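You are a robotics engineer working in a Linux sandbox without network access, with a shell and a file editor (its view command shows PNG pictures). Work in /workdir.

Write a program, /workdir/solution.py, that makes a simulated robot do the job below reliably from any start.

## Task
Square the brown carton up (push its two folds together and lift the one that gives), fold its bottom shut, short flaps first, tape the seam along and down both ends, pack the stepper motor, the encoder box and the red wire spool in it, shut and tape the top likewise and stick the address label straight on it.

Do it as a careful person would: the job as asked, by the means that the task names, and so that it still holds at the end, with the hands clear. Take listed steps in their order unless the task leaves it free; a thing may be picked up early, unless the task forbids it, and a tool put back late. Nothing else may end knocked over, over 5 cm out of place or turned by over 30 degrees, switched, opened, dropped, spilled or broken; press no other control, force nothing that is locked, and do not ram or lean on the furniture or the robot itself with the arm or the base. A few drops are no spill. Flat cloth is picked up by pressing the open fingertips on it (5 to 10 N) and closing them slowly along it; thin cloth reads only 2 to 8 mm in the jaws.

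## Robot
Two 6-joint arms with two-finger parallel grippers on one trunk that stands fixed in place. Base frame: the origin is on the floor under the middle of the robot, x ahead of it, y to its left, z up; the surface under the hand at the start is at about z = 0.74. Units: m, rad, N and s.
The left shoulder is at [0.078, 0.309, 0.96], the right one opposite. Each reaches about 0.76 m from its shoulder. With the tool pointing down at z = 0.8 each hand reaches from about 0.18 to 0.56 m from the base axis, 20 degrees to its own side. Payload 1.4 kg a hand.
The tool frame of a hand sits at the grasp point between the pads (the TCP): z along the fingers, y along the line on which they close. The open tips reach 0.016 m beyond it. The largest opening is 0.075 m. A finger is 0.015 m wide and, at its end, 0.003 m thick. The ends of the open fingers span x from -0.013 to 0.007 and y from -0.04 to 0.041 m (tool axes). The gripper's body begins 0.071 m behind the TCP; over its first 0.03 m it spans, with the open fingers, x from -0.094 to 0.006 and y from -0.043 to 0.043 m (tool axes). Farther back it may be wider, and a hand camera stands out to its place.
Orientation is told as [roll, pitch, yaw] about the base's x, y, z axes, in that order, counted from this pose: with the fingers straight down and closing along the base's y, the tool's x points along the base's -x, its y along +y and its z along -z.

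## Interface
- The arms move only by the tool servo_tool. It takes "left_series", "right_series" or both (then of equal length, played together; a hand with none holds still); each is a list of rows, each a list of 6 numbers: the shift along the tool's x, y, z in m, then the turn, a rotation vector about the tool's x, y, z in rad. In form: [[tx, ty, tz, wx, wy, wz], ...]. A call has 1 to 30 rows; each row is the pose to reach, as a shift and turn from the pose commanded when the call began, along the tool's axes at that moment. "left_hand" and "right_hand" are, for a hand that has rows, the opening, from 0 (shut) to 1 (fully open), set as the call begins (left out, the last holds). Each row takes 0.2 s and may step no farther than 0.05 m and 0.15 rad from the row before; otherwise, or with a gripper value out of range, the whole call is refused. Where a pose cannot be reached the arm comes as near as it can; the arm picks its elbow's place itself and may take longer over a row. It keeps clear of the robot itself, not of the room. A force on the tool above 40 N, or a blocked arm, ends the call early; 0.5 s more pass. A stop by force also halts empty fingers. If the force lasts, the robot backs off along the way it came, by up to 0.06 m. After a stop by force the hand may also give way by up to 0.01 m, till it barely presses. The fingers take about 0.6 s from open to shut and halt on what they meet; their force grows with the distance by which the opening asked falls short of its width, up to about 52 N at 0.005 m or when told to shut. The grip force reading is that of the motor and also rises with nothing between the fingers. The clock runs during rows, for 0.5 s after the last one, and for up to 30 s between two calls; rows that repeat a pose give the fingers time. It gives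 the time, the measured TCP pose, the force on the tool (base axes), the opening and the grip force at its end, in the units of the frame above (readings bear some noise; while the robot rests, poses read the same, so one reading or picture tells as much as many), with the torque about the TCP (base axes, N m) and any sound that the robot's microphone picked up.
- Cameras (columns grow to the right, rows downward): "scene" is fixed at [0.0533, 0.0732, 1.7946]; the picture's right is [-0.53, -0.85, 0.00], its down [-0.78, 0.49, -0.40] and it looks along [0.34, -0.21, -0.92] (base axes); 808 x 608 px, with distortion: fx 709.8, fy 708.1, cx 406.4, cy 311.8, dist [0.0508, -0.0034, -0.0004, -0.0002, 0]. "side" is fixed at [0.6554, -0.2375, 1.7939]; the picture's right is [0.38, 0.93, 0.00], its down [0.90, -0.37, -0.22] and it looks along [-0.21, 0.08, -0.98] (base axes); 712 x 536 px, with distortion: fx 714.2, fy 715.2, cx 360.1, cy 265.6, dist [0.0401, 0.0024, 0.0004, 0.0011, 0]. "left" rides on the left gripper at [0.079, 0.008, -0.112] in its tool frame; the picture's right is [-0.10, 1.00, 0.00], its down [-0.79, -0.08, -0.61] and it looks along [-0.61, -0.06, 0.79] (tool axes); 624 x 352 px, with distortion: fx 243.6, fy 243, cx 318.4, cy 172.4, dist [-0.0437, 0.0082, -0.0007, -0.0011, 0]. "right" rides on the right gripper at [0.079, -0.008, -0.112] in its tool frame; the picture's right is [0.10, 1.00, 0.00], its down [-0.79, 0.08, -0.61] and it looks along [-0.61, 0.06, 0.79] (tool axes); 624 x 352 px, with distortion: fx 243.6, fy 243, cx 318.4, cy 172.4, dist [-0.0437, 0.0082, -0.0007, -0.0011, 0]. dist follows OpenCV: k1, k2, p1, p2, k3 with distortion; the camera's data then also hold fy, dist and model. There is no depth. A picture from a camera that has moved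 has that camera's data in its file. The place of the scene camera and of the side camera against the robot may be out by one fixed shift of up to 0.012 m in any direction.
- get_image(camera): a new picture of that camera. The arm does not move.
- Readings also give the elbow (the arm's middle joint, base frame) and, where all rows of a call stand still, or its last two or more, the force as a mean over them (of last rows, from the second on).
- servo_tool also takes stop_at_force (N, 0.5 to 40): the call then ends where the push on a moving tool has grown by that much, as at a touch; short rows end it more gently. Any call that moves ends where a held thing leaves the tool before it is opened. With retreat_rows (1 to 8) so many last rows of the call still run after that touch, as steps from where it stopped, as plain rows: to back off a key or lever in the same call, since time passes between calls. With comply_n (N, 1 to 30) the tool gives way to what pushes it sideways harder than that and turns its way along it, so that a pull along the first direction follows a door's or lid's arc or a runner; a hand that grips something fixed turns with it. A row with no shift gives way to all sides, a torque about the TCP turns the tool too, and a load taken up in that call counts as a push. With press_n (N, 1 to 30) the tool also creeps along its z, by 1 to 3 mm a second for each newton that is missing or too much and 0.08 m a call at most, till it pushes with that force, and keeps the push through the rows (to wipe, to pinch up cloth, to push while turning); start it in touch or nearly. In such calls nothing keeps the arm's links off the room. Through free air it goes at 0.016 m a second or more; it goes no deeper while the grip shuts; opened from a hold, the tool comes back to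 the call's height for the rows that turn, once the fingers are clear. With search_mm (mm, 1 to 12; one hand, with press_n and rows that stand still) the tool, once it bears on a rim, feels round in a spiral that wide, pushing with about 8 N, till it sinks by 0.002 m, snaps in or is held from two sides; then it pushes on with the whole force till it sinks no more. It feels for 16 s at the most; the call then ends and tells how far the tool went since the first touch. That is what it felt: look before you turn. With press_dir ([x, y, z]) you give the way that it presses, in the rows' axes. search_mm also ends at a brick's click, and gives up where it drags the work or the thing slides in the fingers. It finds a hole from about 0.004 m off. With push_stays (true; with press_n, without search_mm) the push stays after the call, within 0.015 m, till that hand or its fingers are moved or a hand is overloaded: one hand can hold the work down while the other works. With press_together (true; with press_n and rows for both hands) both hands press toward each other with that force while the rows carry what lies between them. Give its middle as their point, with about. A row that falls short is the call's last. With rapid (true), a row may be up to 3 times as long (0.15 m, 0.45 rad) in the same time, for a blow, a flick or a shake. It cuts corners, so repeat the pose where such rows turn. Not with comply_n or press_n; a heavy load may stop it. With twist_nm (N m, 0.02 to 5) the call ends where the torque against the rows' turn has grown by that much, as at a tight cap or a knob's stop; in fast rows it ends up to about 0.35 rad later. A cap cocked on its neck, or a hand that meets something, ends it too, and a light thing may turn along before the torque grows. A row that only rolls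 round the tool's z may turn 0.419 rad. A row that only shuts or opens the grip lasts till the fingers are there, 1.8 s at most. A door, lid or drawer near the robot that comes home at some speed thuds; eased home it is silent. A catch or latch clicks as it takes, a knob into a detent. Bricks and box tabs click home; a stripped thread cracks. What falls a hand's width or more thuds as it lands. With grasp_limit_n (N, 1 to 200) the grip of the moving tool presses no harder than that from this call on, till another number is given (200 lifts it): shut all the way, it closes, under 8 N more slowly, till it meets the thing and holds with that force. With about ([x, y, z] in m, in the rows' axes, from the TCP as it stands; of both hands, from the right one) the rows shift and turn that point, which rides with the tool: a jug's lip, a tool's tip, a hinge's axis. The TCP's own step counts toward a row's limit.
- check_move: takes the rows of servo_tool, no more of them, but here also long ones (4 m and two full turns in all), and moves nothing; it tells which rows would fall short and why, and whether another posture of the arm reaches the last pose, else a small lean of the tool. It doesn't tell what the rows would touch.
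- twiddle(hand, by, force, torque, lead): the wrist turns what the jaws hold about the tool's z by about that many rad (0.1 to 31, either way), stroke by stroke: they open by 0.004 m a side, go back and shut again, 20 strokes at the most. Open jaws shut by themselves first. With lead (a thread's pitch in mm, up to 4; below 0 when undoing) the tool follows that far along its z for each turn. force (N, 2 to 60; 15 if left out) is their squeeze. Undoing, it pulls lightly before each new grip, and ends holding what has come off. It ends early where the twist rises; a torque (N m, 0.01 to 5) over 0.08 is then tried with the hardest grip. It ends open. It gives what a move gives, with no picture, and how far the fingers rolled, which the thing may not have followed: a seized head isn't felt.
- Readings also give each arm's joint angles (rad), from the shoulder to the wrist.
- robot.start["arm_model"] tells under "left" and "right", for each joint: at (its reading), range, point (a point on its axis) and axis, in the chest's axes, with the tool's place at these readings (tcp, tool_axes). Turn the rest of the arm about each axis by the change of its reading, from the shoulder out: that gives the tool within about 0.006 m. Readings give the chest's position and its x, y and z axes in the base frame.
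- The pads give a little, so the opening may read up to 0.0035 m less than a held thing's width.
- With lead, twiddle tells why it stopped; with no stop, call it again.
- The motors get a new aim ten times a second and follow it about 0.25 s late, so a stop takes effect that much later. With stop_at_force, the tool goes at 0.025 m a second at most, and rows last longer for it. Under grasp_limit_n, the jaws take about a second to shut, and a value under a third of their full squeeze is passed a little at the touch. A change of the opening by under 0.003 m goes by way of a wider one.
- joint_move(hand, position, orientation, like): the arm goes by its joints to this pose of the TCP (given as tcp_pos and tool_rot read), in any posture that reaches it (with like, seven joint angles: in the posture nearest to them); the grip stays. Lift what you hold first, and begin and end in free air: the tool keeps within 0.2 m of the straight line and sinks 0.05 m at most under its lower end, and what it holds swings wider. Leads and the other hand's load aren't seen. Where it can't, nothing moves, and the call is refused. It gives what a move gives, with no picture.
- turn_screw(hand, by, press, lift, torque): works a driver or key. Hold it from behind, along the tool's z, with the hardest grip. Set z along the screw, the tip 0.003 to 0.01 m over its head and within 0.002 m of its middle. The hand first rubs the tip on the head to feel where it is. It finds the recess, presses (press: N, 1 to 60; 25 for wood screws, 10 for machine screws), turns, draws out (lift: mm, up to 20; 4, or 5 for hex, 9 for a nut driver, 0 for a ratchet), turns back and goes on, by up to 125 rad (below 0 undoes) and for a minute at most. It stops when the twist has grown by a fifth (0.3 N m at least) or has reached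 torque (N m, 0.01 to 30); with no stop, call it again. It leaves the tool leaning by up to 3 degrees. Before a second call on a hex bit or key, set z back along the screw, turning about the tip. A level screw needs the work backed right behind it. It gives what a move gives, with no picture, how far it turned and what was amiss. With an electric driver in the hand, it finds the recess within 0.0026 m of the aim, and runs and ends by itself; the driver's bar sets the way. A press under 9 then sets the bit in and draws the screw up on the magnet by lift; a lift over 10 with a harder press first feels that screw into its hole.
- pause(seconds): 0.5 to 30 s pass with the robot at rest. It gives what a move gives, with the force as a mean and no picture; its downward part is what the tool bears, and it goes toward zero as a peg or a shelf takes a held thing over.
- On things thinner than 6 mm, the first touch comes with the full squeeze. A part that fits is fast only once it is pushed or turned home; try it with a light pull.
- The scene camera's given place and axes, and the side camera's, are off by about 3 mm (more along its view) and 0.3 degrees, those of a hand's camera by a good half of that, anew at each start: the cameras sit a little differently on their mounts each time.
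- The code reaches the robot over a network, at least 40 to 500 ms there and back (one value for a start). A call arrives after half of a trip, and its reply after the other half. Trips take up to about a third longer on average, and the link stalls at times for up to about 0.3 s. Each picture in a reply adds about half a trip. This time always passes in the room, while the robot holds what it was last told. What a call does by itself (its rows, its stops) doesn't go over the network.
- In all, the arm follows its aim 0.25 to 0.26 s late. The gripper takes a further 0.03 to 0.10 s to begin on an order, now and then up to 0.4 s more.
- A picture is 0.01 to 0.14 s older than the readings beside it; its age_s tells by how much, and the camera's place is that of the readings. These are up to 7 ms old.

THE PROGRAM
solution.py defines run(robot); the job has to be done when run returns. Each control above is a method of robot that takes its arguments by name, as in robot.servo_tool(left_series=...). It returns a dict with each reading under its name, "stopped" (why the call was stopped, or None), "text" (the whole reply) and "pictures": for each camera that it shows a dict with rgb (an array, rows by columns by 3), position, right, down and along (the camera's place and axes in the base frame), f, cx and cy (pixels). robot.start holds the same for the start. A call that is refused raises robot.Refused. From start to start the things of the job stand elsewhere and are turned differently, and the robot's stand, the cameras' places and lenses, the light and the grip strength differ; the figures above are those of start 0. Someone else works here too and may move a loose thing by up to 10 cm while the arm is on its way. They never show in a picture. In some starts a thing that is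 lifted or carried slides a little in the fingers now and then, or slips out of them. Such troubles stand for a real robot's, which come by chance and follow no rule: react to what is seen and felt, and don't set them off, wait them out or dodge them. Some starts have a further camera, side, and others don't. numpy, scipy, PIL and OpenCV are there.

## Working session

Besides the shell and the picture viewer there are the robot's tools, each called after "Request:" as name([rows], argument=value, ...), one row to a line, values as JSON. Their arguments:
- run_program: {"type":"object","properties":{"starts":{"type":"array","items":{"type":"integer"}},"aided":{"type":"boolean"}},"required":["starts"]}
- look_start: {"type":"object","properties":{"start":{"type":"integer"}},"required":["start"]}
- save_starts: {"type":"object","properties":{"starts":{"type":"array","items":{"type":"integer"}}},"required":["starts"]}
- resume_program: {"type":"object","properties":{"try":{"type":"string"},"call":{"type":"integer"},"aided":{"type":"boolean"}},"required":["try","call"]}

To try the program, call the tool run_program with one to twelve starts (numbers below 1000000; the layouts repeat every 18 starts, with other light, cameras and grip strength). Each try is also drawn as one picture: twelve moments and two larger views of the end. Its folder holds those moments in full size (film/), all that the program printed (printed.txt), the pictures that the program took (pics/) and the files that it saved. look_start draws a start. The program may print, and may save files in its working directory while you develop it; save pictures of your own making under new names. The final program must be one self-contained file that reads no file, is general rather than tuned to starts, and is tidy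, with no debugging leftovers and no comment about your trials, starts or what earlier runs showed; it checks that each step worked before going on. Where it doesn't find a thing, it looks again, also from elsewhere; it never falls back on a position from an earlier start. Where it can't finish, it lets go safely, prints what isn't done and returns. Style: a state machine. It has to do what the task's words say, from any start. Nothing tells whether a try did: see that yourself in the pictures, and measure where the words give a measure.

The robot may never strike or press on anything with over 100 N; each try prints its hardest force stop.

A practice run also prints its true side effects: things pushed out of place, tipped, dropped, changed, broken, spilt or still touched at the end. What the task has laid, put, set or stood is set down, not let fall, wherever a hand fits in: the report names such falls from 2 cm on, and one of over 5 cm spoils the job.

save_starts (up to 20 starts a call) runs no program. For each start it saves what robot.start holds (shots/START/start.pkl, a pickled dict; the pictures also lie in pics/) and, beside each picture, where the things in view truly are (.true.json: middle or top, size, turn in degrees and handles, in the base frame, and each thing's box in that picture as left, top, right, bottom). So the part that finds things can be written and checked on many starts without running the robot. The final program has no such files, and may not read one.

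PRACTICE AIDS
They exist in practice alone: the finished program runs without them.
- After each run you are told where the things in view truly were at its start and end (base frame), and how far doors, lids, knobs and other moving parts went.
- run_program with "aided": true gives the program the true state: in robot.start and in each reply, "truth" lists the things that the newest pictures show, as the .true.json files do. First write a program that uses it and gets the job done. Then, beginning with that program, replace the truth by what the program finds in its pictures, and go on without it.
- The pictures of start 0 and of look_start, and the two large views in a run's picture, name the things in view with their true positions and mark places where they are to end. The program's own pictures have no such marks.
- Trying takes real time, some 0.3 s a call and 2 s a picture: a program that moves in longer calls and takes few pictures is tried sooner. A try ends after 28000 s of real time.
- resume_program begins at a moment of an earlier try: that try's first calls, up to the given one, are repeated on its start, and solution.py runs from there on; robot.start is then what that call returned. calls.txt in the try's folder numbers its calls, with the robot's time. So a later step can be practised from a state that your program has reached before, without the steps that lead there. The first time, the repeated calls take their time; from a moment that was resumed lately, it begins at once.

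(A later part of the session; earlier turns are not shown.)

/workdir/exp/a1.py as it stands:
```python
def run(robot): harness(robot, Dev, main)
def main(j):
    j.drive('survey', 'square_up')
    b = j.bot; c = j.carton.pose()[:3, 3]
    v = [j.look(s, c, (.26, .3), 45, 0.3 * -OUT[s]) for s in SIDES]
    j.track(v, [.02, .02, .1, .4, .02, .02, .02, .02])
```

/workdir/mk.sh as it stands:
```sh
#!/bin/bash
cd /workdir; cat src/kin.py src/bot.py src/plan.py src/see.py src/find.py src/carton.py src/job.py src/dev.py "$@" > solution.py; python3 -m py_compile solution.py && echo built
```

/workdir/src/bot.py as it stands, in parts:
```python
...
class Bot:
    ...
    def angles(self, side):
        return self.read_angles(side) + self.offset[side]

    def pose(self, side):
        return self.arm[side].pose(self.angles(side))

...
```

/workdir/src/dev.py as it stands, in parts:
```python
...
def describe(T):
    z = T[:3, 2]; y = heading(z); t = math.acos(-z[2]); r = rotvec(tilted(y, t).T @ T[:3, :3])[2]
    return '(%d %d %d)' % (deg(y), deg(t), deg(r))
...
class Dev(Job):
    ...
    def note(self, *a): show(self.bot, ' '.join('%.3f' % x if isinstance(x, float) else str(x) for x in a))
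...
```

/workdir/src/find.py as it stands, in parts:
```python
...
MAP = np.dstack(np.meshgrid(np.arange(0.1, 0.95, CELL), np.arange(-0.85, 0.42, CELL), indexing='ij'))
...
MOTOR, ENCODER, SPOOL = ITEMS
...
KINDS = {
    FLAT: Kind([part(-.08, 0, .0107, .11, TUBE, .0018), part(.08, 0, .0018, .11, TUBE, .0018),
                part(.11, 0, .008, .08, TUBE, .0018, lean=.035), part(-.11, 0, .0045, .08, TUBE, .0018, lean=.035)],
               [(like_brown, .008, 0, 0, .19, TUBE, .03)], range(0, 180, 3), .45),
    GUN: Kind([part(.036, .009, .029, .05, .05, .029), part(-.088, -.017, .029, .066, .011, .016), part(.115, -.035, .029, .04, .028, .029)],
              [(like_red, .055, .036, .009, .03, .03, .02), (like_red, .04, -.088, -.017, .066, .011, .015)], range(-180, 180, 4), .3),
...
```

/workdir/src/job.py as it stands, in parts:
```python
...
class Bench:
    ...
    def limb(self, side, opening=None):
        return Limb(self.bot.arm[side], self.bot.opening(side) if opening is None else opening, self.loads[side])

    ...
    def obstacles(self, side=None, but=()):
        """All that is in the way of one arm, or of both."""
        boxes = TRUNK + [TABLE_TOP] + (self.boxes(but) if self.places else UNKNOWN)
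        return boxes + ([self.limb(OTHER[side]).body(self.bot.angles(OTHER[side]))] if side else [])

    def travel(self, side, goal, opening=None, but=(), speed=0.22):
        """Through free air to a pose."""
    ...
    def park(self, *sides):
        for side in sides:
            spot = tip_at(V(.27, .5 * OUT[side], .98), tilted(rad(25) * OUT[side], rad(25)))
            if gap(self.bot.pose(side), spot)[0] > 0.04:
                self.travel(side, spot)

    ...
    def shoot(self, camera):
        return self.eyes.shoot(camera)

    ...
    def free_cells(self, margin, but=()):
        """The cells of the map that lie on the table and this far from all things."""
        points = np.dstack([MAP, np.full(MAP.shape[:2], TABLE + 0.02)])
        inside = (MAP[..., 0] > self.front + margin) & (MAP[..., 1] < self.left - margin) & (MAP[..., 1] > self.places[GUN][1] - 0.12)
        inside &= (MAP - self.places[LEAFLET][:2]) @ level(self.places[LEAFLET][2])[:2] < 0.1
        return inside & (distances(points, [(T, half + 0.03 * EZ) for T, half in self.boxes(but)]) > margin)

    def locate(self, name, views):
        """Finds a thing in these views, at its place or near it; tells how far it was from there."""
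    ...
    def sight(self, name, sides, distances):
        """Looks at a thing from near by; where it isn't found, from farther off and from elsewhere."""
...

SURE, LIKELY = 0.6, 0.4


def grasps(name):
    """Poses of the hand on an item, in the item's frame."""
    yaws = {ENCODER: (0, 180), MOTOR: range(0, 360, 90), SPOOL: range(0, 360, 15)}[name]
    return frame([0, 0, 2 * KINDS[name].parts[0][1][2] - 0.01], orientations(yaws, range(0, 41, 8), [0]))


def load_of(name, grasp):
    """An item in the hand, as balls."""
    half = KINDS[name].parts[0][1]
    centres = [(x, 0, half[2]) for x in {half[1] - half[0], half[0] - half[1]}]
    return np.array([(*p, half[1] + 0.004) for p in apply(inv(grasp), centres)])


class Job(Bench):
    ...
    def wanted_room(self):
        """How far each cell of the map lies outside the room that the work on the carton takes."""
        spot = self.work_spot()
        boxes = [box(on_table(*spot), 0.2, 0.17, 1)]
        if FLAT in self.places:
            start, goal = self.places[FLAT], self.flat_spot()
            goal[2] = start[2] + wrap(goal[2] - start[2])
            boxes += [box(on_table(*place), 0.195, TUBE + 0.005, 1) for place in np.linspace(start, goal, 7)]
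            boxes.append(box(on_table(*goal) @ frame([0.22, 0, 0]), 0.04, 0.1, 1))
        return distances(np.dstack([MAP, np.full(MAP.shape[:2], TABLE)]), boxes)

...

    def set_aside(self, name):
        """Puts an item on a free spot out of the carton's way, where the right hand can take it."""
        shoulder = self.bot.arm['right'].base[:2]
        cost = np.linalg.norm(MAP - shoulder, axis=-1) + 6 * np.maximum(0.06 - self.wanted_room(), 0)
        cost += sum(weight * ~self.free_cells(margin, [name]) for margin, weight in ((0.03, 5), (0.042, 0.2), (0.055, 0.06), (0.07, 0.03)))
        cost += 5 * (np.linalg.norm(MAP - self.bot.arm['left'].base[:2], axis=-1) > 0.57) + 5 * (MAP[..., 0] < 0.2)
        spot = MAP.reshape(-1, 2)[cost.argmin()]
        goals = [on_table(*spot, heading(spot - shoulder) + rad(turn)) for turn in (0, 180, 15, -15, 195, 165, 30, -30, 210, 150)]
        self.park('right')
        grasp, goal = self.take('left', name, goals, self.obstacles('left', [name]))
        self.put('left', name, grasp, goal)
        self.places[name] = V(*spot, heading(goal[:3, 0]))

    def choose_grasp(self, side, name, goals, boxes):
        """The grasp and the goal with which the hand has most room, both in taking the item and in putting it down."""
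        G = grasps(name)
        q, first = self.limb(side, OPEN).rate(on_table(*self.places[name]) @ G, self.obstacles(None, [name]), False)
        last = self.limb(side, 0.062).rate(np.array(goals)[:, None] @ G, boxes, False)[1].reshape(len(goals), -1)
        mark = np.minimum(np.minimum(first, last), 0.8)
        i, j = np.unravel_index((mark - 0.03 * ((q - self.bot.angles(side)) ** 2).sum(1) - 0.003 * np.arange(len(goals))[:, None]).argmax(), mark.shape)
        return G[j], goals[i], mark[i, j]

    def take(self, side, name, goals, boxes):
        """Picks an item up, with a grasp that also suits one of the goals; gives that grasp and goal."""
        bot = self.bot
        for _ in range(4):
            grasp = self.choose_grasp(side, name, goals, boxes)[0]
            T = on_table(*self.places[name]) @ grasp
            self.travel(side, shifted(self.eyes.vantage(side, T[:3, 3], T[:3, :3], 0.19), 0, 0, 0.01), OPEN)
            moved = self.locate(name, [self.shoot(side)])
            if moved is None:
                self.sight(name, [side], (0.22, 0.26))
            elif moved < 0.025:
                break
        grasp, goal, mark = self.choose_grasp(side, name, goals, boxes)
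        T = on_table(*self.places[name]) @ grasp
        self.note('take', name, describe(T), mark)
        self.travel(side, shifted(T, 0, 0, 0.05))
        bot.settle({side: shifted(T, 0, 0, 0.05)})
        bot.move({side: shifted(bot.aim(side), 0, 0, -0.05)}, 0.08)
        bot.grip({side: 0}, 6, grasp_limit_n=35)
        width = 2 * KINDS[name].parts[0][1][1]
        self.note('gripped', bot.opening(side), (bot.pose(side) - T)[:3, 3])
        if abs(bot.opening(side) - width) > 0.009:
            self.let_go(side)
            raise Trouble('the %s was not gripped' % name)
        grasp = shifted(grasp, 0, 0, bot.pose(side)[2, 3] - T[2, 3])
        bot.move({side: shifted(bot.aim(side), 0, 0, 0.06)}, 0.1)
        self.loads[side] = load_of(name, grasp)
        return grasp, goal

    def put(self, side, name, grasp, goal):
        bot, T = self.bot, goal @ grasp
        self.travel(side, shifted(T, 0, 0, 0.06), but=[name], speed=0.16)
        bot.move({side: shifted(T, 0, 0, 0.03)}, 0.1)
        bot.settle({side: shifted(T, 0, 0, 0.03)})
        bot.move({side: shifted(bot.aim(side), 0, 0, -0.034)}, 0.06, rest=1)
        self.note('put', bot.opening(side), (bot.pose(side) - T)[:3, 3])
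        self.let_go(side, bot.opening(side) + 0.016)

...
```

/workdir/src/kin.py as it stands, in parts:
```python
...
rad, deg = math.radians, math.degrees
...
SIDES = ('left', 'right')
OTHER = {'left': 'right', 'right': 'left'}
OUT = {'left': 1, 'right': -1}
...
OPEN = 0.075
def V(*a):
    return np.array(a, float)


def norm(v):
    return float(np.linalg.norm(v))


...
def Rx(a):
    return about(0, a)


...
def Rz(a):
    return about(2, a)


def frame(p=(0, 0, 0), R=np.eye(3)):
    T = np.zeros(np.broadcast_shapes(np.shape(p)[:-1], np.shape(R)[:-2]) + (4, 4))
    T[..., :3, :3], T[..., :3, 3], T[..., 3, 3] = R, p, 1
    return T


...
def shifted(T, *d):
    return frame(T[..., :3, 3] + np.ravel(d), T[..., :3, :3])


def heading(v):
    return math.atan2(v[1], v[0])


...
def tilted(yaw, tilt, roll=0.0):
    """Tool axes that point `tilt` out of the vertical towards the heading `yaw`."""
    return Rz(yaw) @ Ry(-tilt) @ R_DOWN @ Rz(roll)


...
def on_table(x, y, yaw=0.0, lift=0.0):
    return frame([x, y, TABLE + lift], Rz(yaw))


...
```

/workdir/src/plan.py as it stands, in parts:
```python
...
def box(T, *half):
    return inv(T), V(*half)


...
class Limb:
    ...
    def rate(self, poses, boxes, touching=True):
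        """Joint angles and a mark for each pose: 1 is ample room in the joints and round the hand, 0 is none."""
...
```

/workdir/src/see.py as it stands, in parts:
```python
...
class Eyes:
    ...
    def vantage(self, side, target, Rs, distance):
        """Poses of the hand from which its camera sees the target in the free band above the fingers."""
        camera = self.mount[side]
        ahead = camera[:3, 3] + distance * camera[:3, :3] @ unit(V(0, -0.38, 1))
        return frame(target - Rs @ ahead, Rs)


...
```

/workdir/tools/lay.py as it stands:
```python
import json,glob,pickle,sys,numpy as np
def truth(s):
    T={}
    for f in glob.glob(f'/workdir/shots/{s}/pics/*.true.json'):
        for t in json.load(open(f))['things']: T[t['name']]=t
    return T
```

```bash
cd /workdir && python3 - <<'E'
s=open('src/job.py').read()
old=s[s.index("def grasps(name):"):s.index("def load_of(")]
s=s.replace(old,'''def grasps(name):
    """Poses of the hand on an item, in the item's frame; the same as they may be approached, somewhat askew; and the cost of that."""
    yaws = {ENCODER: (0, 180), MOTOR: range(0, 360, 90), SPOOL: range(0, 360, 12)}[name]
    askew = [(0, 0)] if name == SPOOL else [(twist, lean) for twist in (0, -10, 10, -20, 20) for lean in (0, -12, 12)]
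    p = V(0, 0, 2 * KINDS[name].parts[0][1][2] - 0.01)
    found = [(frame(p, tilted(rad(yaw), rad(tilt))), frame(p, Rz(rad(yaw + twist)) @ Rx(rad(lean)) @ tilted(0, rad(tilt))),
              0.012 * abs(twist) + 0.03 * abs(lean) + 0.01 * max(tilt - 32, 0))
             for yaw in yaws for tilt in range(0, 57, 8) for twist, lean in askew]
    return [np.array(column) for column in zip(*found)]


''')
old=s[s.index("    def set_aside(self"):s.index("        self.travel(side, shifted(T, 0, 0, 0.05))")]
s=s.replace(old,'''    def set_aside(self, name):
        """Puts an item on a free spot out of the carton's way, where the right hand can take it."""
        reach = {side: np.linalg.norm(MAP - self.bot.arm[side].base[:2], axis=-1) for side in SIDES}
        cost = reach['right'] + 6 * np.maximum(0.06 - self.wanted_room(), 0) + 5 * (reach['left'] > 0.57) + 5 * (MAP[..., 0] < 0.2)
        cost += sum(weight * ~self.free_cells(margin, [name]) for margin, weight in ((0.03, 5), (0.042, 0.2), (0.055, 0.06), (0.07, 0.03)))
        goals = []
        for _ in range(3):
            spot = MAP.reshape(-1, 2)[cost.argmin()]
            goals += [on_table(*spot, heading(spot - self.bot.arm['right'].base[:2]) + rad(a + b)) for a in (0, 15, -15, 30, -30) for b in (0, 180)]
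            cost += np.linalg.norm(MAP - spot, axis=-1) < 0.04
        boxes = self.obstacles(None, [name])
        side = max(SIDES, key=lambda s: self.choose_grasp(s, name, goals, boxes).mark + 0.1 * OUT[s])
        self.park(OTHER[side])
        plan = self.take(side, name, goals, boxes)
        self.put(side, name, plan.goal @ plan.grasp)
        self.places[name] = V(*plan.goal[:2, 3], heading(plan.goal[:3, 0]))

    def choose_grasp(self, side, name, goals, boxes):
        """The grasp and the goal with which the hand has most room, both in taking the item and in putting it down."""
        held, approach, cost = grasps(name)
        poses = on_table(*self.places[name]) @ approach
        q, first = self.limb(side, OPEN).rate(poses, self.obstacles(None, [name]), False)
        kinds, kind = np.unique(held.round(6), axis=0, return_inverse=True)
        last = self.limb(side, 0.062).rate(np.array(goals)[:, None] @ kinds, boxes, False)[1].reshape(len(goals), -1)[:, kind.ravel()]
        mark = np.minimum(np.minimum(first, last), 0.7) - 0.5 * cost
        i, j = np.unravel_index((mark - 0.03 * ((q - self.bot.angles(side)) ** 2).sum(1) - 0.004 * np.arange(len(goals))[:, None]).argmax(), mark.shape)
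        return Grasp(poses[j], held[j], goals[i], mark[i, j])

    def take(self, side, name, goals, boxes):
        """Picks an item up, with a grasp that also suits one of the goals."""
        bot = self.bot
        for _ in range(4):
            T = self.choose_grasp(side, name, goals, boxes).pose
            above = shifted(self.eyes.vantage(side, T[:3, 3], T[:3, :3], 0.19), 0, 0, 0.01)
            if self.limb(side, OPEN).rate(above, self.obstacles(side), False)[1][0] > 0.4:
                self.travel(side, above, OPEN)
                moved = self.locate(name, [self.shoot(side)])
                if moved is not None and moved < 0.025:
                    break
            if self.sight(name, [side], (0.2, 0.24)) < 0.025:
                break
        plan = self.choose_grasp(side, name, goals, boxes)
        T = plan.pose
        self.note('take', side, name, describe(T), plan.mark)
''')
s=s.replace("self.travel(side, shifted(T, 0, 0, 0.05))","self.travel(side, shifted(T, 0, 0, 0.05), OPEN)")
s=s.replace('''        grasp = shifted(grasp, 0, 0, bot.pose(side)[2, 3] - T[2, 3])
''','''        plan = plan._replace(grasp=shifted(plan.grasp, 0, 0, bot.pose(side)[2, 3] - T[2, 3]))
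''').replace('''load_of(name, grasp)
        return grasp, goal''','''load_of(name, plan.grasp)
        return plan''').replace('''    def put(self, side, name, grasp, goal):
        bot, T = self.bot, goal @ grasp''','''    def put(self, side, name, T):
        bot = self.bot''').replace("SURE, LIKELY = 0.6, 0.4\n","SURE, LIKELY = 0.6, 0.4\nGrasp = namedtuple('Grasp', 'pose grasp goal mark')\n")
s=s.replace("boxes = [box(on_table(*spot), 0.2, 0.17, 1)]","boxes = [box(on_table(*spot), 0.19, 0.14, 1)]")
open('src/job.py','w').write(s)
E
cat > tools/all.sh <<'E'
#!/bin/bash
cd /workdir; a=${@:-$(seq 0 17)}; echo $a | tr ' ' '\n' | xargs -P2 -I{} sh -c "python3 tools/sim.py {} > /tmp/sim{}.txt 2>&1"
for n in $a; do grep -v "^tap\|^real\|File \"\|Traceback" /tmp/sim$n.txt | sed 's/== #.*//' | tr '\n' ' ' | sed 's/--- start//; s/take //g; s/red wire //g; s/stepper //g; s/ box//g; s/  */ /g' | cut -c1-${W:-300}; echo; done | grep .
E
chmod +x tools/all.sh; ./mk.sh exp/a1.py; W=200 tools/all.sh 4 6 10 12 13 15 16 17
```

```text
built
 4 left spool (0 0 87) 0.70; left (-90 40 0) 1.00; right (59 40 0) 1.00; push 0.10 (-90 46 -91) (-91 32 -91) (90 11 89); 
 6 left (-90 40 0) 1.00; right (75 40 0) 1.00; push 0.10 (-90 46 -91) (-90 32 -91) (89 11 89); 
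 10 left motor (14 48 0) 0.56; left (-90 40 0) 1.00; right (75 40 0) 1.00; push 0.10 (-90 46 -91) (-90 32 -91) (90 11 89); 
 12 left spool (-89 15 0) 0.70; push 0.08 (-92 43 -91) (-93 31 -91) (88 11 89); 
 13 left (-59 40 0) 1.00; right (59 40 0) 1.00; push 0.10 (-90 46 -92) (-91 32 -91) (90 11 89); 
 15 left encoder (22 32 0) 0.70; left (-75 40 0) 1.00; right (59 40 0) 1.00; push 0.10 (-90 46 -91) (-91 32 -91) (89 11 89); 
 16 left encoder (-124 7 0) 0.70; left motor (29 15 0) 0.70; left (-75 50 0) 0.37; right (45 40 0) 1.00; push 0.10 (-90 46 -91) (-90 32 -91) (90 11 89); 
 17 left spool (0 0 129) 0.70; left motor (-19 32 0) 0.70; left encoder (0 0 0) 0.70; left (-90 50 0) 0.37; right (59 40 0) 1.00; push 0.10 (-90 46 -92) (-91 31 -91) (90 11 89); 
```

Request:
run_program(starts=[0,10,11,17], aided=true)

```text
start 0: the program ran to its end; ended at 131 s after 63 calls; force stops 1, the hardest at 40 N; side effects: none; picture: runs/034_start0/film.png
truly, at the start (base frame, m): brown carton middle [0.403, -0.182, 0.742], turned -102.0 degrees; stepper motor middle [0.262, 0.188, 0.77], turned -16.0 degrees; brown carton inside top [0.364, -0.174, 0.823], turned -102.0 degrees; encoder box middle [0.319, 0.038, 0.762], turned -28.0 degrees; red wire spool middle [0.429, 0.018, 0.759], turned 152.0 degrees; address label middle [0.541, 0.103, 0.815], turned -97.0 degrees; brown carton left bottom flap middle [0.328, -0.135, 0.748], turned to 0.0 degrees (shut 90.0, open 0.0); brown carton front bottom flap middle [0.318, -0.164, 0.742], turned to 0.0 degrees (shut 90.0, open 0.0); brown carton left wall middle [0.409, -0.152, 0.748], turned to 2.0 degrees (shut 90.0, open 0.0); brown carton back bottom flap middle [0.286, -0.321, 0.751], turned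 to 0.0 degrees (shut 90.0, open 0.0); brown carton back wall middle [0.371, -0.338, 0.751], turned to 178.0 degrees (shut 90.0, open 0.0); brown carton left top flap middle [0.49, -0.169, 0.748], turned to 0.0 degrees (shut 90.0, open 0.0); brown carton front top flap middle [0.488, -0.199, 0.742], turned to 0.0 degrees (shut 90.0, open 0.0); brown carton back top flap middle [0.455, -0.356, 0.751], turned to 0.0 degrees (shut 90.0, open 0.0); label feeder middle [0.576, 0.099, 0.777], turned -97.0 degrees; carton leaflet middle [0.723, -0.229, 0.873], turned -79.0 degrees
truly, at the end (base frame, m): brown carton middle [0.402, -0.171, 0.742], turned -91.0 degrees; stepper motor middle [0.262, 0.188, 0.77], turned -16.0 degrees; brown carton inside top [0.362, -0.17, 0.823], turned -91.0 degrees; encoder box middle [0.288, 0.08, 0.762], turned -120.0 degrees; red wire spool middle [0.352, 0.134, 0.759], turned 164.0 degrees; address label middle [0.541, 0.103, 0.815], turned -97.0 degrees; brown carton right wall middle [0.399, -0.361, 0.745], turned to 2.0 degrees (shut 90.0, open 0.0); brown carton left wall middle [0.402, -0.141, 0.748], turned to 2.0 degrees (shut 90.0, open 0.0); brown carton back wall middle [0.399, -0.331, 0.751], turned to 178.0 degrees (shut 90.0, open 0.0); red tape gun middle [0.444, -0.561, 0.769], turned 10.0 degrees; brown carton left top flap middle [0.485, -0.142, 0.748], turned to 0.0 degrees (shut 90.0, open 0.0); brown carton right bottom flap middle [0.316, -0.359, 0.745], turned to 0.0 degrees (shut 90.0, open 0.0); brown carton left bottom flap middle [0.32, -0.139, 0.748], turned to 0.0 degrees (shut 90.0, open 0.0); brown carton back top flap middle [0.486, -0.332, 0.751], turned to 0.0 degrees (shut 90.0, open 0.0); brown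 carton front top flap middle [0.488, -0.172, 0.742], turned to 0.1 degrees (shut 90.0, open 0.0); brown carton back bottom flap middle [0.313, -0.329, 0.751], turned to 0.0 degrees (shut 90.0, open 0.0)
truly, parts that move: brown carton left bottom flap turns from 90 (shut) to 0 (open) degrees: 0 at the start, 0 to 0 on the way, 0 at the end; brown carton front bottom flap turns from 90 (shut) to 0 (open) degrees: 0 at the start, 0 to 0.1 on the way, 0.1 at the end; brown carton left wall turns from 90 (shut) to 0 (open) degrees: 2 at the start, 2 to 2 on the way, 2 at the end; brown carton back bottom flap turns from 90 (shut) to 0 (open) degrees: 0 at the start, 0 to 0 on the way, 0 at the end; brown carton back wall turns from 90 (shut) to 0 (open) degrees: 178 at the start, 178 to 178 on the way, 178 at the end; brown carton left top flap turns from 90 (shut) to 0 (open) degrees: 0 at the start, 0 to 0 on the way, 0 at the end; brown carton front top flap turns from 90 (shut) to 0 (open) degrees: 0 at the start, 0 to 0.1 on the way, 0.1 at the end; brown carton back top flap turns from 90 (shut) to 0 (open) degrees: 0 at the start, 0 to 0 on the way, 0 at the end
FAILED

start 10: the program ran to its end; ended at 156 s after 73 calls; force stops 1, the hardest at 40 N; side effects: spares carton right is still touched; spares carton left is still touched; picture: runs/034_start10/film.png
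truly, at the start (base frame, m): brown carton middle [0.45, -0.11, 0.742], turned -90.0 degrees; stepper motor middle [0.615, 0.005, 0.77], turned -65.0 degrees; brown carton inside top [0.41, -0.11, 0.823], turned -90.0 degrees; encoder box middle [0.308, 0.22, 0.762], turned 65.0 degrees; red wire spool middle [0.505, 0.165, 0.759], turned 92.0 degrees; address label middle [0.575, 0.145, 0.815], turned -90.0 degrees; brown carton left bottom flap middle [0.368, -0.08, 0.748], turned to 0.0 degrees (shut 90.0, open 0.0); brown carton front bottom flap middle [0.364, -0.11, 0.742], turned to 0.0 degrees (shut 90.0, open 0.0); brown carton left wall middle [0.45, -0.08, 0.748], turned to 2.0 degrees (shut 90.0, open 0.0); brown carton back bottom flap middle [0.364, -0.27, 0.751], turned to 0.0 degrees (shut 90.0, open 0.0); brown carton right bottom flap middle [0.368, -0.3, 0.745], turned to -0.0 degrees (shut 90.0, open 0.0); brown carton back wall middle [0.45, -0.27, 0.751], turned to 178.0 degrees (shut 90.0, open 0.0); brown carton left top flap middle [0.532, -0.08, 0.748], turned to 0.0 degrees (shut 90.0, open 0.0); brown carton front top flap middle [0.536, -0.11, 0.742], turned to 0.0 degrees (shut 90.0, open 0.0); brown carton right wall middle [0.45, -0.3, 0.745], turned to 2.0 degrees (shut 90.0, open 0.0); brown carton back top flap middle [0.536, -0.27, 0.751], turned to 0.0 degrees (shut 90.0, open 0.0)
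truly, at the end (base frame, m): brown carton middle [0.448, -0.173, 0.743], turned -92.0 degrees; stepper motor middle [0.358, 0.112, 0.77], turned -30.0 degrees; brown carton inside top [0.408, -0.172, 0.824], turned -92.0 degrees; encoder box middle [0.308, 0.22, 0.762], turned 65.0 degrees; red wire spool middle [0.505, 0.165, 0.759], turned 92.0 degrees; address label middle [0.575, 0.145, 0.815], turned -90.0 degrees; brown carton right wall middle [0.444, -0.284, 0.824], turned to 90.7 degrees (shut 90.0, open 0.0); brown carton left wall middle [0.452, -0.061, 0.826], turned to 90.7 degrees (shut 90.0, open 0.0); brown carton right bottom flap middle [0.361, -0.281, 0.823], turned to -0.0 degrees (shut 90.0, open 0.0); brown carton left bottom flap middle [0.37, -0.057, 0.826], turned to 0.0 degrees (shut 90.0, open 0.0); brown carton right top flap middle [0.526, -0.287, 0.824], turned to -0.0 degrees (shut 90.0, open 0.0); brown carton left top flap middle [0.535, -0.064, 0.826], turned to 0.0 degrees (shut 90.0, open 0.0); brown carton back wall middle [0.448, -0.172, 0.907], turned to 89.3 degrees (shut 90.0, open 0.0); brown carton back bottom flap middle [0.362, -0.168, 0.906], turned to 0.0 degrees (shut 90.0, open 0.0); brown carton front bottom flap middle [0.362, -0.169, 0.743], turned to 0.9 degrees (shut 90.0, open 0.0); brown carton back top flap middle [0.534, -0.175, 0.907], turned to 0.0 degrees (shut 90.0, open 0.0)
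truly, parts that move: brown carton left bottom flap turns from 90 (shut) to 0 (open) degrees: 0 at the start, 0 to 0 on the way, 0 at the end; brown carton front bottom flap turns from 90 (shut) to 0 (open) degrees: 0 at the start, 0 to 0.9 on the way, 0.9 at the end; brown carton left wall turns from 90 (shut) to 0 (open) degrees: 2 at the start, 2 to 90.7 on the way, 90.7 at the end; brown carton back bottom flap turns from 90 (shut) to 0 (open) degrees: 0 at the start, 0 to 0 on the way, 0 at the end; brown carton right bottom flap turns from 90 (shut) to 0 (open) degrees: -0 at the start, -0 to -0 on the way, -0 at the end; brown carton back wall turns from 90 (shut) to 0 (open) degrees: 178 at the start, 89.3 to 178 on the way, 89.3 at the end; brown carton left top flap turns from 90 (shut) to 0 (open) degrees: 0 at the start, 0 to 0 on the way, 0 at the end; brown carton front top flap turns from 90 (shut) to 0 (open) degrees: 0 at the start, 0 to 0 on the way, 0 at the end
FAILED

start 11: the program ran to its end; ended at 71 s after 29 calls; force stops 0; side effects: spare stepper is still touched; picture: runs/034_start11/film.png
truly, at the start (base frame, m): brown carton middle [0.315, -0.195, 0.742], turned 0.0 degrees; stepper motor middle [0.415, -0.026, 0.77], turned 58.0 degrees; brown carton inside top [0.315, -0.235, 0.823], turned 0.0 degrees; encoder box middle [0.273, 0.139, 0.762], turned -104.0 degrees; red wire spool middle [0.32, 0.009, 0.759], turned -23.0 degrees; address label middle [0.483, 0.118, 0.815], turned -77.0 degrees; brown carton left wall middle [0.285, -0.195, 0.748], turned to 2.0 degrees (shut 90.0, open 0.0); brown carton left top flap middle [0.286, -0.113, 0.748], turned to 0.0 degrees (shut 90.0, open 0.0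); brown carton left bottom flap middle [0.284, -0.277, 0.748], turned to 0.0 degrees (shut 90.0, open 0.0); brown carton front top flap middle [0.316, -0.109, 0.742], turned to 0.0 degrees (shut 90.0, open 0.0); brown carton front bottom flap middle [0.314, -0.282, 0.742], turned to 0.1 degrees (shut 90.0, open 0.0); brown carton back wall middle [0.475, -0.197, 0.751], turned to 178.0 degrees (shut 90.0, open 0.0); brown carton back top flap middle [0.476, -0.11, 0.751], turned to 0.0 degrees (shut 90.0, open 0.0); brown carton back bottom flap middle [0.474, -0.283, 0.751], turned to 0.0 degrees (shut 90.0, open 0.0); brown carton right top flap middle [0.506, -0.114, 0.745], turned to 0.3 degrees (shut 90.0, open 0.0); brown carton right bottom flap middle [0.504, -0.279, 0.745], turned to 0.0 degrees (shut 90.0, open 0.0)
truly, at the end (base frame, m): brown carton middle [0.315, -0.195, 0.742], turned 0.0 degrees; stepper motor middle [0.206, 0.067, 0.823], turned 83.0 degrees; brown carton inside top [0.315, -0.235, 0.823], turned 0.0 degrees; encoder box middle [0.273, 0.139, 0.762], turned -104.0 degrees; red wire spool middle [0.32, 0.009, 0.759], turned -23.0 degrees; address label middle [0.483, 0.118, 0.815], turned -77.0 degrees; brown carton left top flap middle [0.286, -0.113, 0.748], turned to 0.0 degrees (shut 90.0, open 0.0); brown carton front top flap middle [0.316, -0.109, 0.742], turned to 0.0 degrees (shut 90.0, open 0.0); red tape gun middle [0.394, -0.561, 0.769], turned 10.0 degrees; brown carton left wall middle [0.285, -0.195, 0.748], turned to 2.0 degrees (shut 90.0, open 0.0); label feeder middle [0.518, 0.126, 0.777], turned -77.0 degrees; brown carton back top flap middle [0.476, -0.11, 0.751], turned to 0.0 degrees (shut 90.0, open 0.0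); brown carton left bottom flap middle [0.284, -0.277, 0.748], turned to 0.0 degrees (shut 90.0, open 0.0); brown carton front bottom flap middle [0.314, -0.282, 0.742], turned to 0.1 degrees (shut 90.0, open 0.0); brown carton back wall middle [0.475, -0.197, 0.751], turned to 178.0 degrees (shut 90.0, open 0.0); brown carton back bottom flap middle [0.474, -0.283, 0.751], turned to 0.0 degrees (shut 90.0, open 0.0)
truly, parts that move: brown carton left wall turns from 90 (shut) to 0 (open) degrees: 2 at the start, 2 to 2 on the way, 2 at the end; brown carton left top flap turns from 90 (shut) to 0 (open) degrees: 0 at the start, 0 to 0 on the way, 0 at the end; brown carton left bottom flap turns from 90 (shut) to 0 (open) degrees: 0 at the start, 0 to 0 on the way, 0 at the end; brown carton front top flap turns from 90 (shut) to 0 (open) degrees: 0 at the start, 0 to 0 on the way, 0 at the end; brown carton front bottom flap turns from 90 (shut) to 0 (open) degrees: 0.1 at the start, 0.1 to 0.1 on the way, 0.1 at the end; brown carton back wall turns from 90 (shut) to 0 (open) degrees: 178 at the start, 178 to 178 on the way, 178 at the end; brown carton back top flap turns from 90 (shut) to 0 (open) degrees: 0 at the start, 0 to 0 on the way, 0 at the end; brown carton back bottom flap turns from 90 (shut) to 0 (open) degrees: 0 at the start, 0 to 0 on the way, 0 at the end
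FAILED

start 17: the program crashed; ended at 344 s after 172 calls; force stops 0; side effects: none; picture: runs/034_start17/film.png
truly, at the start (base frame, m): brown carton middle [0.433, -0.271, 0.742], turned -92.0 degrees; stepper motor middle [0.468, -0.033, 0.77], turned 161.0 degrees; brown carton inside top [0.393, -0.269, 0.823], turned -92.0 degrees; encoder box middle [0.378, -0.033, 0.762], turned 1.0 degrees; red wire spool middle [0.334, -0.102, 0.759], turned -93.0 degrees; address label middle [0.565, 0.02, 0.815], turned -101.0 degrees; brown carton left bottom flap middle [0.352, -0.238, 0.748], turned to 0.0 degrees (shut 90.0, open 0.0); brown carton front bottom flap middle [0.347, -0.268, 0.742], turned to 0.0 degrees (shut 90.0, open 0.0); brown carton left wall middle [0.434, -0.241, 0.748], turned to 2.0 degrees (shut 90.0, open 0.0); brown carton back bottom flap middle [0.341, -0.428, 0.751], turned to 0.0 degrees (shut 90.0, open 0.0); brown carton right bottom flap middle [0.344, -0.458, 0.745], turned to -0.0 degrees (shut 90.0, open 0.0); brown carton back wall middle [0.427, -0.431, 0.751], turned to 178.0 degrees (shut 90.0, open 0.0); brown carton left top flap middle [0.516, -0.244, 0.748], turned to 0.0 degrees (shut 90.0, open 0.0); brown carton front top flap middle [0.519, -0.274, 0.742], turned to 0.0 degrees (shut 90.0, open 0.0); brown carton right wall middle [0.426, -0.461, 0.745], turned to 2.0 degrees (shut 90.0, open 0.0); brown carton back top flap middle [0.514, -0.434, 0.751], turned to 0.0 degrees (shut 90.0, open 0.0)
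truly, at the end (base frame, m): brown carton middle [0.446, -0.243, 0.742], turned -95.0 degrees; stepper motor middle [0.333, 0.076, 0.77], turned 146.0 degrees; brown carton inside top [0.406, -0.239, 0.824], turned -95.0 degrees; encoder box middle [0.402, 0.001, 0.762], turned 41.0 degrees; red wire spool middle [0.294, 0.013, 0.759], turned -38.0 degrees; address label middle [0.565, 0.02, 0.815], turned -101.0 degrees; brown carton left wall middle [0.449, -0.213, 0.749], turned to 2.0 degrees (shut 90.0, open 0.0); brown carton left bottom flap middle [0.366, -0.206, 0.748], turned to 0.5 degrees (shut 90.0, open 0.0); brown carton left top flap middle [0.531, -0.22, 0.748], turned to 0.3 degrees (shut 90.0, open 0.0); brown carton front bottom flap middle [0.36, -0.235, 0.742], turned to -0.1 degrees (shut 90.0, open 0.0); brown carton front top flap middle [0.532, -0.251, 0.742], turned to -0.0 degrees (shut 90.0, open 0.0); brown carton right wall middle [0.429, -0.432, 0.745], turned to 2.0 degrees (shut 90.0, open 0.0); brown carton right bottom flap middle [0.347, -0.425, 0.745], turned to -0.1 degrees (shut 90.0, open 0.0); label feeder middle [0.6, 0.013, 0.777], turned -101.0 degrees; brown carton back wall middle [0.432, -0.402, 0.751], turned to 178.0 degrees (shut 90.0, open 0.0); brown carton back bottom flap middle [0.346, -0.395, 0.751], turned to 0.5 degrees (shut 90.0, open 0.0)
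truly, parts that move: brown carton left bottom flap turns from 90 (shut) to 0 (open) degrees: 0 at the start, 0 to 0.5 on the way, 0.5 at the end; brown carton front bottom flap turns from 90 (shut) to 0 (open) degrees: 0 at the start, -0.1 to 0.1 on the way, -0.1 at the end; brown carton left wall turns from 90 (shut) to 0 (open) degrees: 2 at the start, 2 to 2.1 on the way, 2 at the end; brown carton back bottom flap turns from 90 (shut) to 0 (open) degrees: 0 at the start, 0 to 0.5 on the way, 0.5 at the end; brown carton right bottom flap turns from 90 (shut) to 0 (open) degrees: -0 at the start, -0.1 to 0.1 on the way, -0.1 at the end; brown carton back wall turns from 90 (shut) to 0 (open) degrees: 178 at the start, 177.9 to 178 on the way, 178 at the end; brown carton left top flap turns from 90 (shut) to 0 (open) degrees: 0 at the start, 0 to 0.3 on the way, 0.3 at the end; brown carton front top flap turns from 90 (shut) to 0 (open) degrees: 0 at the start, 0 to 0 on the way, -0 at the end
FAILED
Traceback (most recent call last):
  File "solution.py", line 1343, in run
    def run(robot): harness(robot, Dev, main)
                    ~~~~~~~^^^^^^^^^^^^^^^^^^
  File "solution.py", line 1319, in harness
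    finally: mark('end'); print('real %.0f s, sim %.0f' % (time.time() - t0, b.now['t']))
             ~~~~^^^^^^^
  File "solution.py", line 1312, in mark
    rec.saves.append((rec.n, tag, pickle.dumps(({k: v for k, v in job.__dict__.items() if k not in ('bot', 'eyes', 'mark')}, b.offset, b.sent, b.now if 'pictures' not in b.now else {k: v for k, v in b.now.items() if k != 'pictures'}, job.eyes.errors, job.eyes.doubt, job.eyes.cast))))
                                  ~~~~~~~~~~~~^^^^^^^^^^^^^^^^^^^^^^^^^^^^^^^^^^^^^^^^^^^^^^^^^^^^^^^^^^^^^^^^^^^^^^^^^^^^^^^^^^^^^^^^^^^^^^^^^^^^^^^^^^^^^^^^^^^^^^^^^^^^^^^^^^^^^^^^^^^^^^^^^^^^^^^^^^^^^^^^^^^^^^^^^^^^^^^^^^^^^^^^^^^^^^^^^^^^^^^^^^^^^^^^^^^^^^^^^^^^^^^^^^^^^^^^^^^^
_pickle.PicklingError: Can't pickle <class '<run_path>.Carton'>: import of module '<run_path>' failed
```

```bash
cd /workdir; for s in 0 10 11; do echo "--- $s"; cut -c1-190 runs/034_start$s/log.txt | grep -v "File\|\^\^\|~~"; done
```

```text
--- 0
== #0 t=0 survey
fla:-8,2,0 tap:-8,4,0 lab:-9,3,0 enc:-7,4,0 red:-8,3,0 ste:-8,3,1
== #20 t=37 make_room
#22 fit red wire spool share 1.00 err -9,0,0 
#22 take left red wire spool (0 0 122) 0.700 t=61 | l [0.408 0.002 0.853] lag[-1  1 -5] F[ 4 -4  0] g75 | r [ 0.26  -0.497  0.989] lag[-1  1  1] F[0 0 0] g0 | C[0.403, -0.182, 0.742] y-102 t
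#26 gripped 0.051 [-0.004  0.001 -0.002] t=68 | l [0.417 0.019 0.766] lag[ 1  0 -1] F[ 2 -3  0] g51 | r [ 0.26  -0.496  0.989] lag[-1  0  1] F[ 0 -1  0] g0 | C[0.403, -0.182, 0.742] y-102 t0
#31 put 0.051 [-0.001  0.001 -0.002] t=74 | l [0.339 0.136 0.764] lag[ 1  1 -4] F[-2  0  4] g51 | r [ 0.26  -0.496  0.989] lag[-1  0  1] F[ 0  0 -1] g0 | C[0.403, -0.182, 0.742] y-102 t0 
== #33 t=77 make_room
#35 fit encoder box share 0.94 err -11,2,1 
#35 take left encoder box (0 0 27) 0.700 t=81 | l [0.323 0.035 0.858] lag[ 0 -1 -1] F[ 1 -2  0] g75 | r [ 0.26  -0.496  0.989] lag[-1  0  1] F[0 0 1] g0 | C[0.403, -0.182, 0.742] y-102 t0 
#39 gripped 0.048 [-0.001 -0.    -0.001] t=88 | l [0.308 0.04  0.774] lag[ 1  1 -2] F[-1  0  0] g48 | r [ 0.26  -0.496  0.989] lag[-1  0  1] F[0 0 0] g0 | C[0.403, -0.182, 0.742] y-102 t0 
#44 put 0.048 [ 0.    -0.001  0.   ] t=95 | l [0.275 0.079 0.774] lag[ 1  1 -4] F[-2 -1  4] g48 | r [ 0.26  -0.496  0.989] lag[-1  0  1] F[ 0 -1  0] g0 | C[0.403, -0.182, 0.742] y-102 t0 
== #46 t=98 make_room
== #46 t=98 align
#50 fit flat carton share 0.69 err -5,-3,0 
#50 left (-90 40 0) 1.000 t=102 | l [ 0.344 -0.188  0.896] lag[-1  0 -3] F[1 0 1] g64 | r [ 0.349 -0.305  0.908] lag[ 0  2 -3] F[-6  0 -1] g0 | C[0.403, -0.182, 0.742] y-102 t0 
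#50 right (59 40 0) 1.000 t=102 | l [ 0.344 -0.188  0.896] lag[-1  0 -3] F[1 0 1] g64 | r [ 0.349 -0.305  0.908] lag[ 0  2 -3] F[-6  0 -1] g0 | C[0.403, -0.182, 0.742] y-102 t0 
== #55 t=114 align
#59 fit flat carton share 0.82 err -4,-3,0 
== #59 t=118 raise_fold
#62 down t=129 | l [ 0.395 -0.021  0.751] lag[  0   3 -11] F[-4  2  2] g0 | r [ 0.394 -0.466  0.754] lag[-1  0 -5] F[-2  1  4] g0 | C[0.402, -0.166, 0.742] y-91 t0 
#63 STOPPED stopped in row 6 (left hand): the force on the tool passed its limit at 40 N (the readings are from after the stop); the commanded pose is now the measured one
Traceback (most recent call last):
<run_path>.Trouble: a move ended early: stopped in row 6 (left hand): the force on the tool passed its limit at 40 N (the readings are from after the stop); the commanded pose is now the mea

== #63 t=130 end
real 230 s, sim 130
--- 10
== #0 t=0 survey
fla:4,4,0 tap:7,5,0 lab:1,5,0 enc:1,3,-1 red:1,5,0 ste:3,5,1
== #20 t=38 make_room
#22 fit stepper motor share 0.71 err 20,15,2 
#22 take left stepper motor (7 48 0) 0.500 t=62 | l [ 0.583 -0.001  0.849] lag[ 1  1 -3] F[-12  11   0] g75 | r [ 0.274 -0.503  0.999] lag[-1  1  1] F[ 0 -1  0] g0 | C[0.45, -0.11, 0.742] y-
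#26 gripped 0.041 [ 0.001 -0.002  0.   ] t=70 | l [0.635 0.018 0.77 ] lag[ 0  1 -2] F[-3  2  0] g41 | r [ 0.274 -0.503  0.999] lag[-1  1  1] F[ 0 -1 -1] g0 | C[0.45, -0.11, 0.742] y-90 t0 
#31 put 0.041 [-0.001 -0.001 -0.001] t=77 | l [0.369 0.134 0.769] lag[4 0 1] F[0 1 1] g41 | r [ 0.274 -0.503  0.999] lag[-1  1  1] F[0 0 0] g0 | C[0.45, -0.11, 0.742] y-90 t0 rw:2 
== #33 t=80 make_room
== #33 t=80 align
#37 fit flat carton share 0.62 err 4,3,1 
#37 left (-90 40 0) 1.000 t=87 | l [ 0.419 -0.135  0.862] lag[-1  0 -2] F[-2  4  0] g57 | r [ 0.426 -0.236  0.905] lag[ 0  3 -1] F[2 0 1] g0 | C[0.45, -0.11, 0.742] y-90 t0 rw:2 
#37 right (75 40 0) 1.000 t=87 | l [ 0.419 -0.135  0.862] lag[-1  0 -2] F[-2  4  0] g57 | r [ 0.426 -0.236  0.905] lag[ 0  3 -1] F[2 0 1] g0 | C[0.45, -0.11, 0.742] y-90 t0 rw:2 
== #42 t=100 align
#46 fit flat carton share 0.80 err 3,-1,0 
#46 left (-90 40 0) 1.000 t=105 | l [ 0.357 -0.15   0.857] lag[0 0 4] F[ 0 -1 -1] g0 | r [ 0.393 -0.241  0.901] lag[2 1 3] F[ 1  0 -1] g0 | C[0.434, -0.11, 0.742] y-92 t0 rw:2 
#46 right (75 40 0) 1.000 t=105 | l [ 0.357 -0.15   0.857] lag[0 0 4] F[ 0 -1 -1] g0 | r [ 0.393 -0.241  0.901] lag[2 1 3] F[ 1  0 -1] g0 | C[0.434, -0.11, 0.742] y-92 t0 rw:2 
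== #51 t=115 align
#55 fit flat carton share 0.77 err 3,-6,1 
#55 left (-90 40 0) 1.000 t=119 | l [ 0.358 -0.151  0.859] lag[0 0 3] F[ 0 -1  0] g0 | r [ 0.395 -0.241  0.899] lag[1 0 3] F[ 3  0 -1] g0 | C[0.431, -0.109, 0.742] y-91 t0 rw:2 
#55 right (75 40 0) 1.000 t=119 | l [ 0.358 -0.151  0.859] lag[0 0 3] F[ 0 -1  0] g0 | r [ 0.395 -0.241  0.899] lag[1 0 3] F[ 3  0 -1] g0 | C[0.431, -0.109, 0.742] y-91 t0 rw:2 
== #60 t=130 align
#64 fit flat carton share 0.79 err 2,-1,1 
== #64 t=134 raise_fold
#67 down t=146 | l [0.424 0.037 0.755] lag[ -1   3 -14] F[-3  1  6] g0 | r [ 0.43  -0.406  0.756] lag[ 0  0 -7] F[-9  4  3] g0 | C[0.428, -0.108, 0.742] y-90 t0 rw:2 
#68 squeezed t=149 | l [0.424 0.009 0.758] lag[  1 -31   8] F[-3  9  4] g0 | r [ 0.43  -0.378  0.757] lag[-12  45   5] F[ 2 -9  2] g0 | C[0.428, -0.112, 0.742] y-90 t0 rw:2 
#69 lift 4 t=150 | l [0.425 0.01  0.758] lag[  0 -32   8] F[-4 10  5] g0 | r [ 0.43  -0.378  0.768] lag[-10  45  11] F[-6 -6  0] g0 | C[0.428, -0.112, 0.745] y-90 t2 rw:2 
#70 lift 8 t=151 | l [0.425 0.01  0.758] lag[  0 -32   8] F[-2 10  4] g0 | r [ 0.431 -0.378  0.779] lag[-10  46  10] F[-2 -7 -2] g0 | C[0.428, -0.112, 0.748] y-90 t3 rw:2 
#71 lift 14 t=152 | l [0.425 0.011 0.757] lag[  1 -27   5] F[-2  9  5] g0 | r [ 0.43  -0.376  0.796] lag[-7 41  8] F[-4 -6 -1] g0 | C[0.428, -0.111, 0.753] y-91 t6 rw:2 
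#72 lift 22 t=153 | l [0.425 0.011 0.757] lag[  0 -20   1] F[-2  7  6] g0 | r [ 0.429 -0.374  0.815] lag[-5 37  8] F[ 6 -8 -2] g0 | C[0.427, -0.111, 0.758] y-91 t9 rw:2 
#72 push 0.100 (-89 46 -91) (-90 32 -91) (90 11 89) t=153 | l [0.425 0.011 0.757] lag[  0 -20   1] F[-2  7  6] g0 | r [ 0.429 -0.374  0.815] lag[-5 37  8] F[ 6 -8 -2] g0 | C[0.427, -0.111, 0
#73 STOPPED stopped in row 13 (left hand): the force on the tool passed its limit at 40 N (the readings are from after the stop); the commanded pose is now the measured one
Traceback (most recent call last):
<run_path>.Trouble: a move ended early: stopped in row 13 (left hand): the force on the tool passed its limit at 40 N (the readings are from after the stop); the commanded pose is now the me

== #73 t=156 end
real 269 s, sim 156
--- 11
== #0 t=0 survey
fla:-3,2,0 tap:-2,0,1 lab:-3,2,0 enc:-1,1,-1 red:-4,2,0 ste:-2,1,4
== #20 t=37 make_room
#22 fit stepper motor share 0.80 err -4,-1,0 
#22 take left stepper motor (0 0 121) 0.700 t=59 | l [ 0.4   -0.043  0.853] lag[-1  0 -4] F[0 1 0] g75 | r [ 0.272 -0.494  1.   ] lag[-1  0  2] F[ 0 -1  0] g0 | C[0.315, -0.195, 0.742] y0 t0
#26 gripped 0.042 [ 0.002 -0.001  0.006] t=66 | l [ 0.413 -0.028  0.776] lag[ 1  0 -2] F[-1  2  1] g42 | r [ 0.272 -0.494  0.999] lag[0 0 2] F[0 0 0] g0 | C[0.315, -0.195, 0.742] y0 t0 
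#29 NOTE left hand out of reach, approached as far as the arm can: row 1 (row 1: the arm would meet the robot's body; short by 0.008 m and 0.0 rad)
Traceback (most recent call last):
<run_path>.Trouble: a move ended early: out of reach

== #29 t=71 end
real 139 s, sim 71
```

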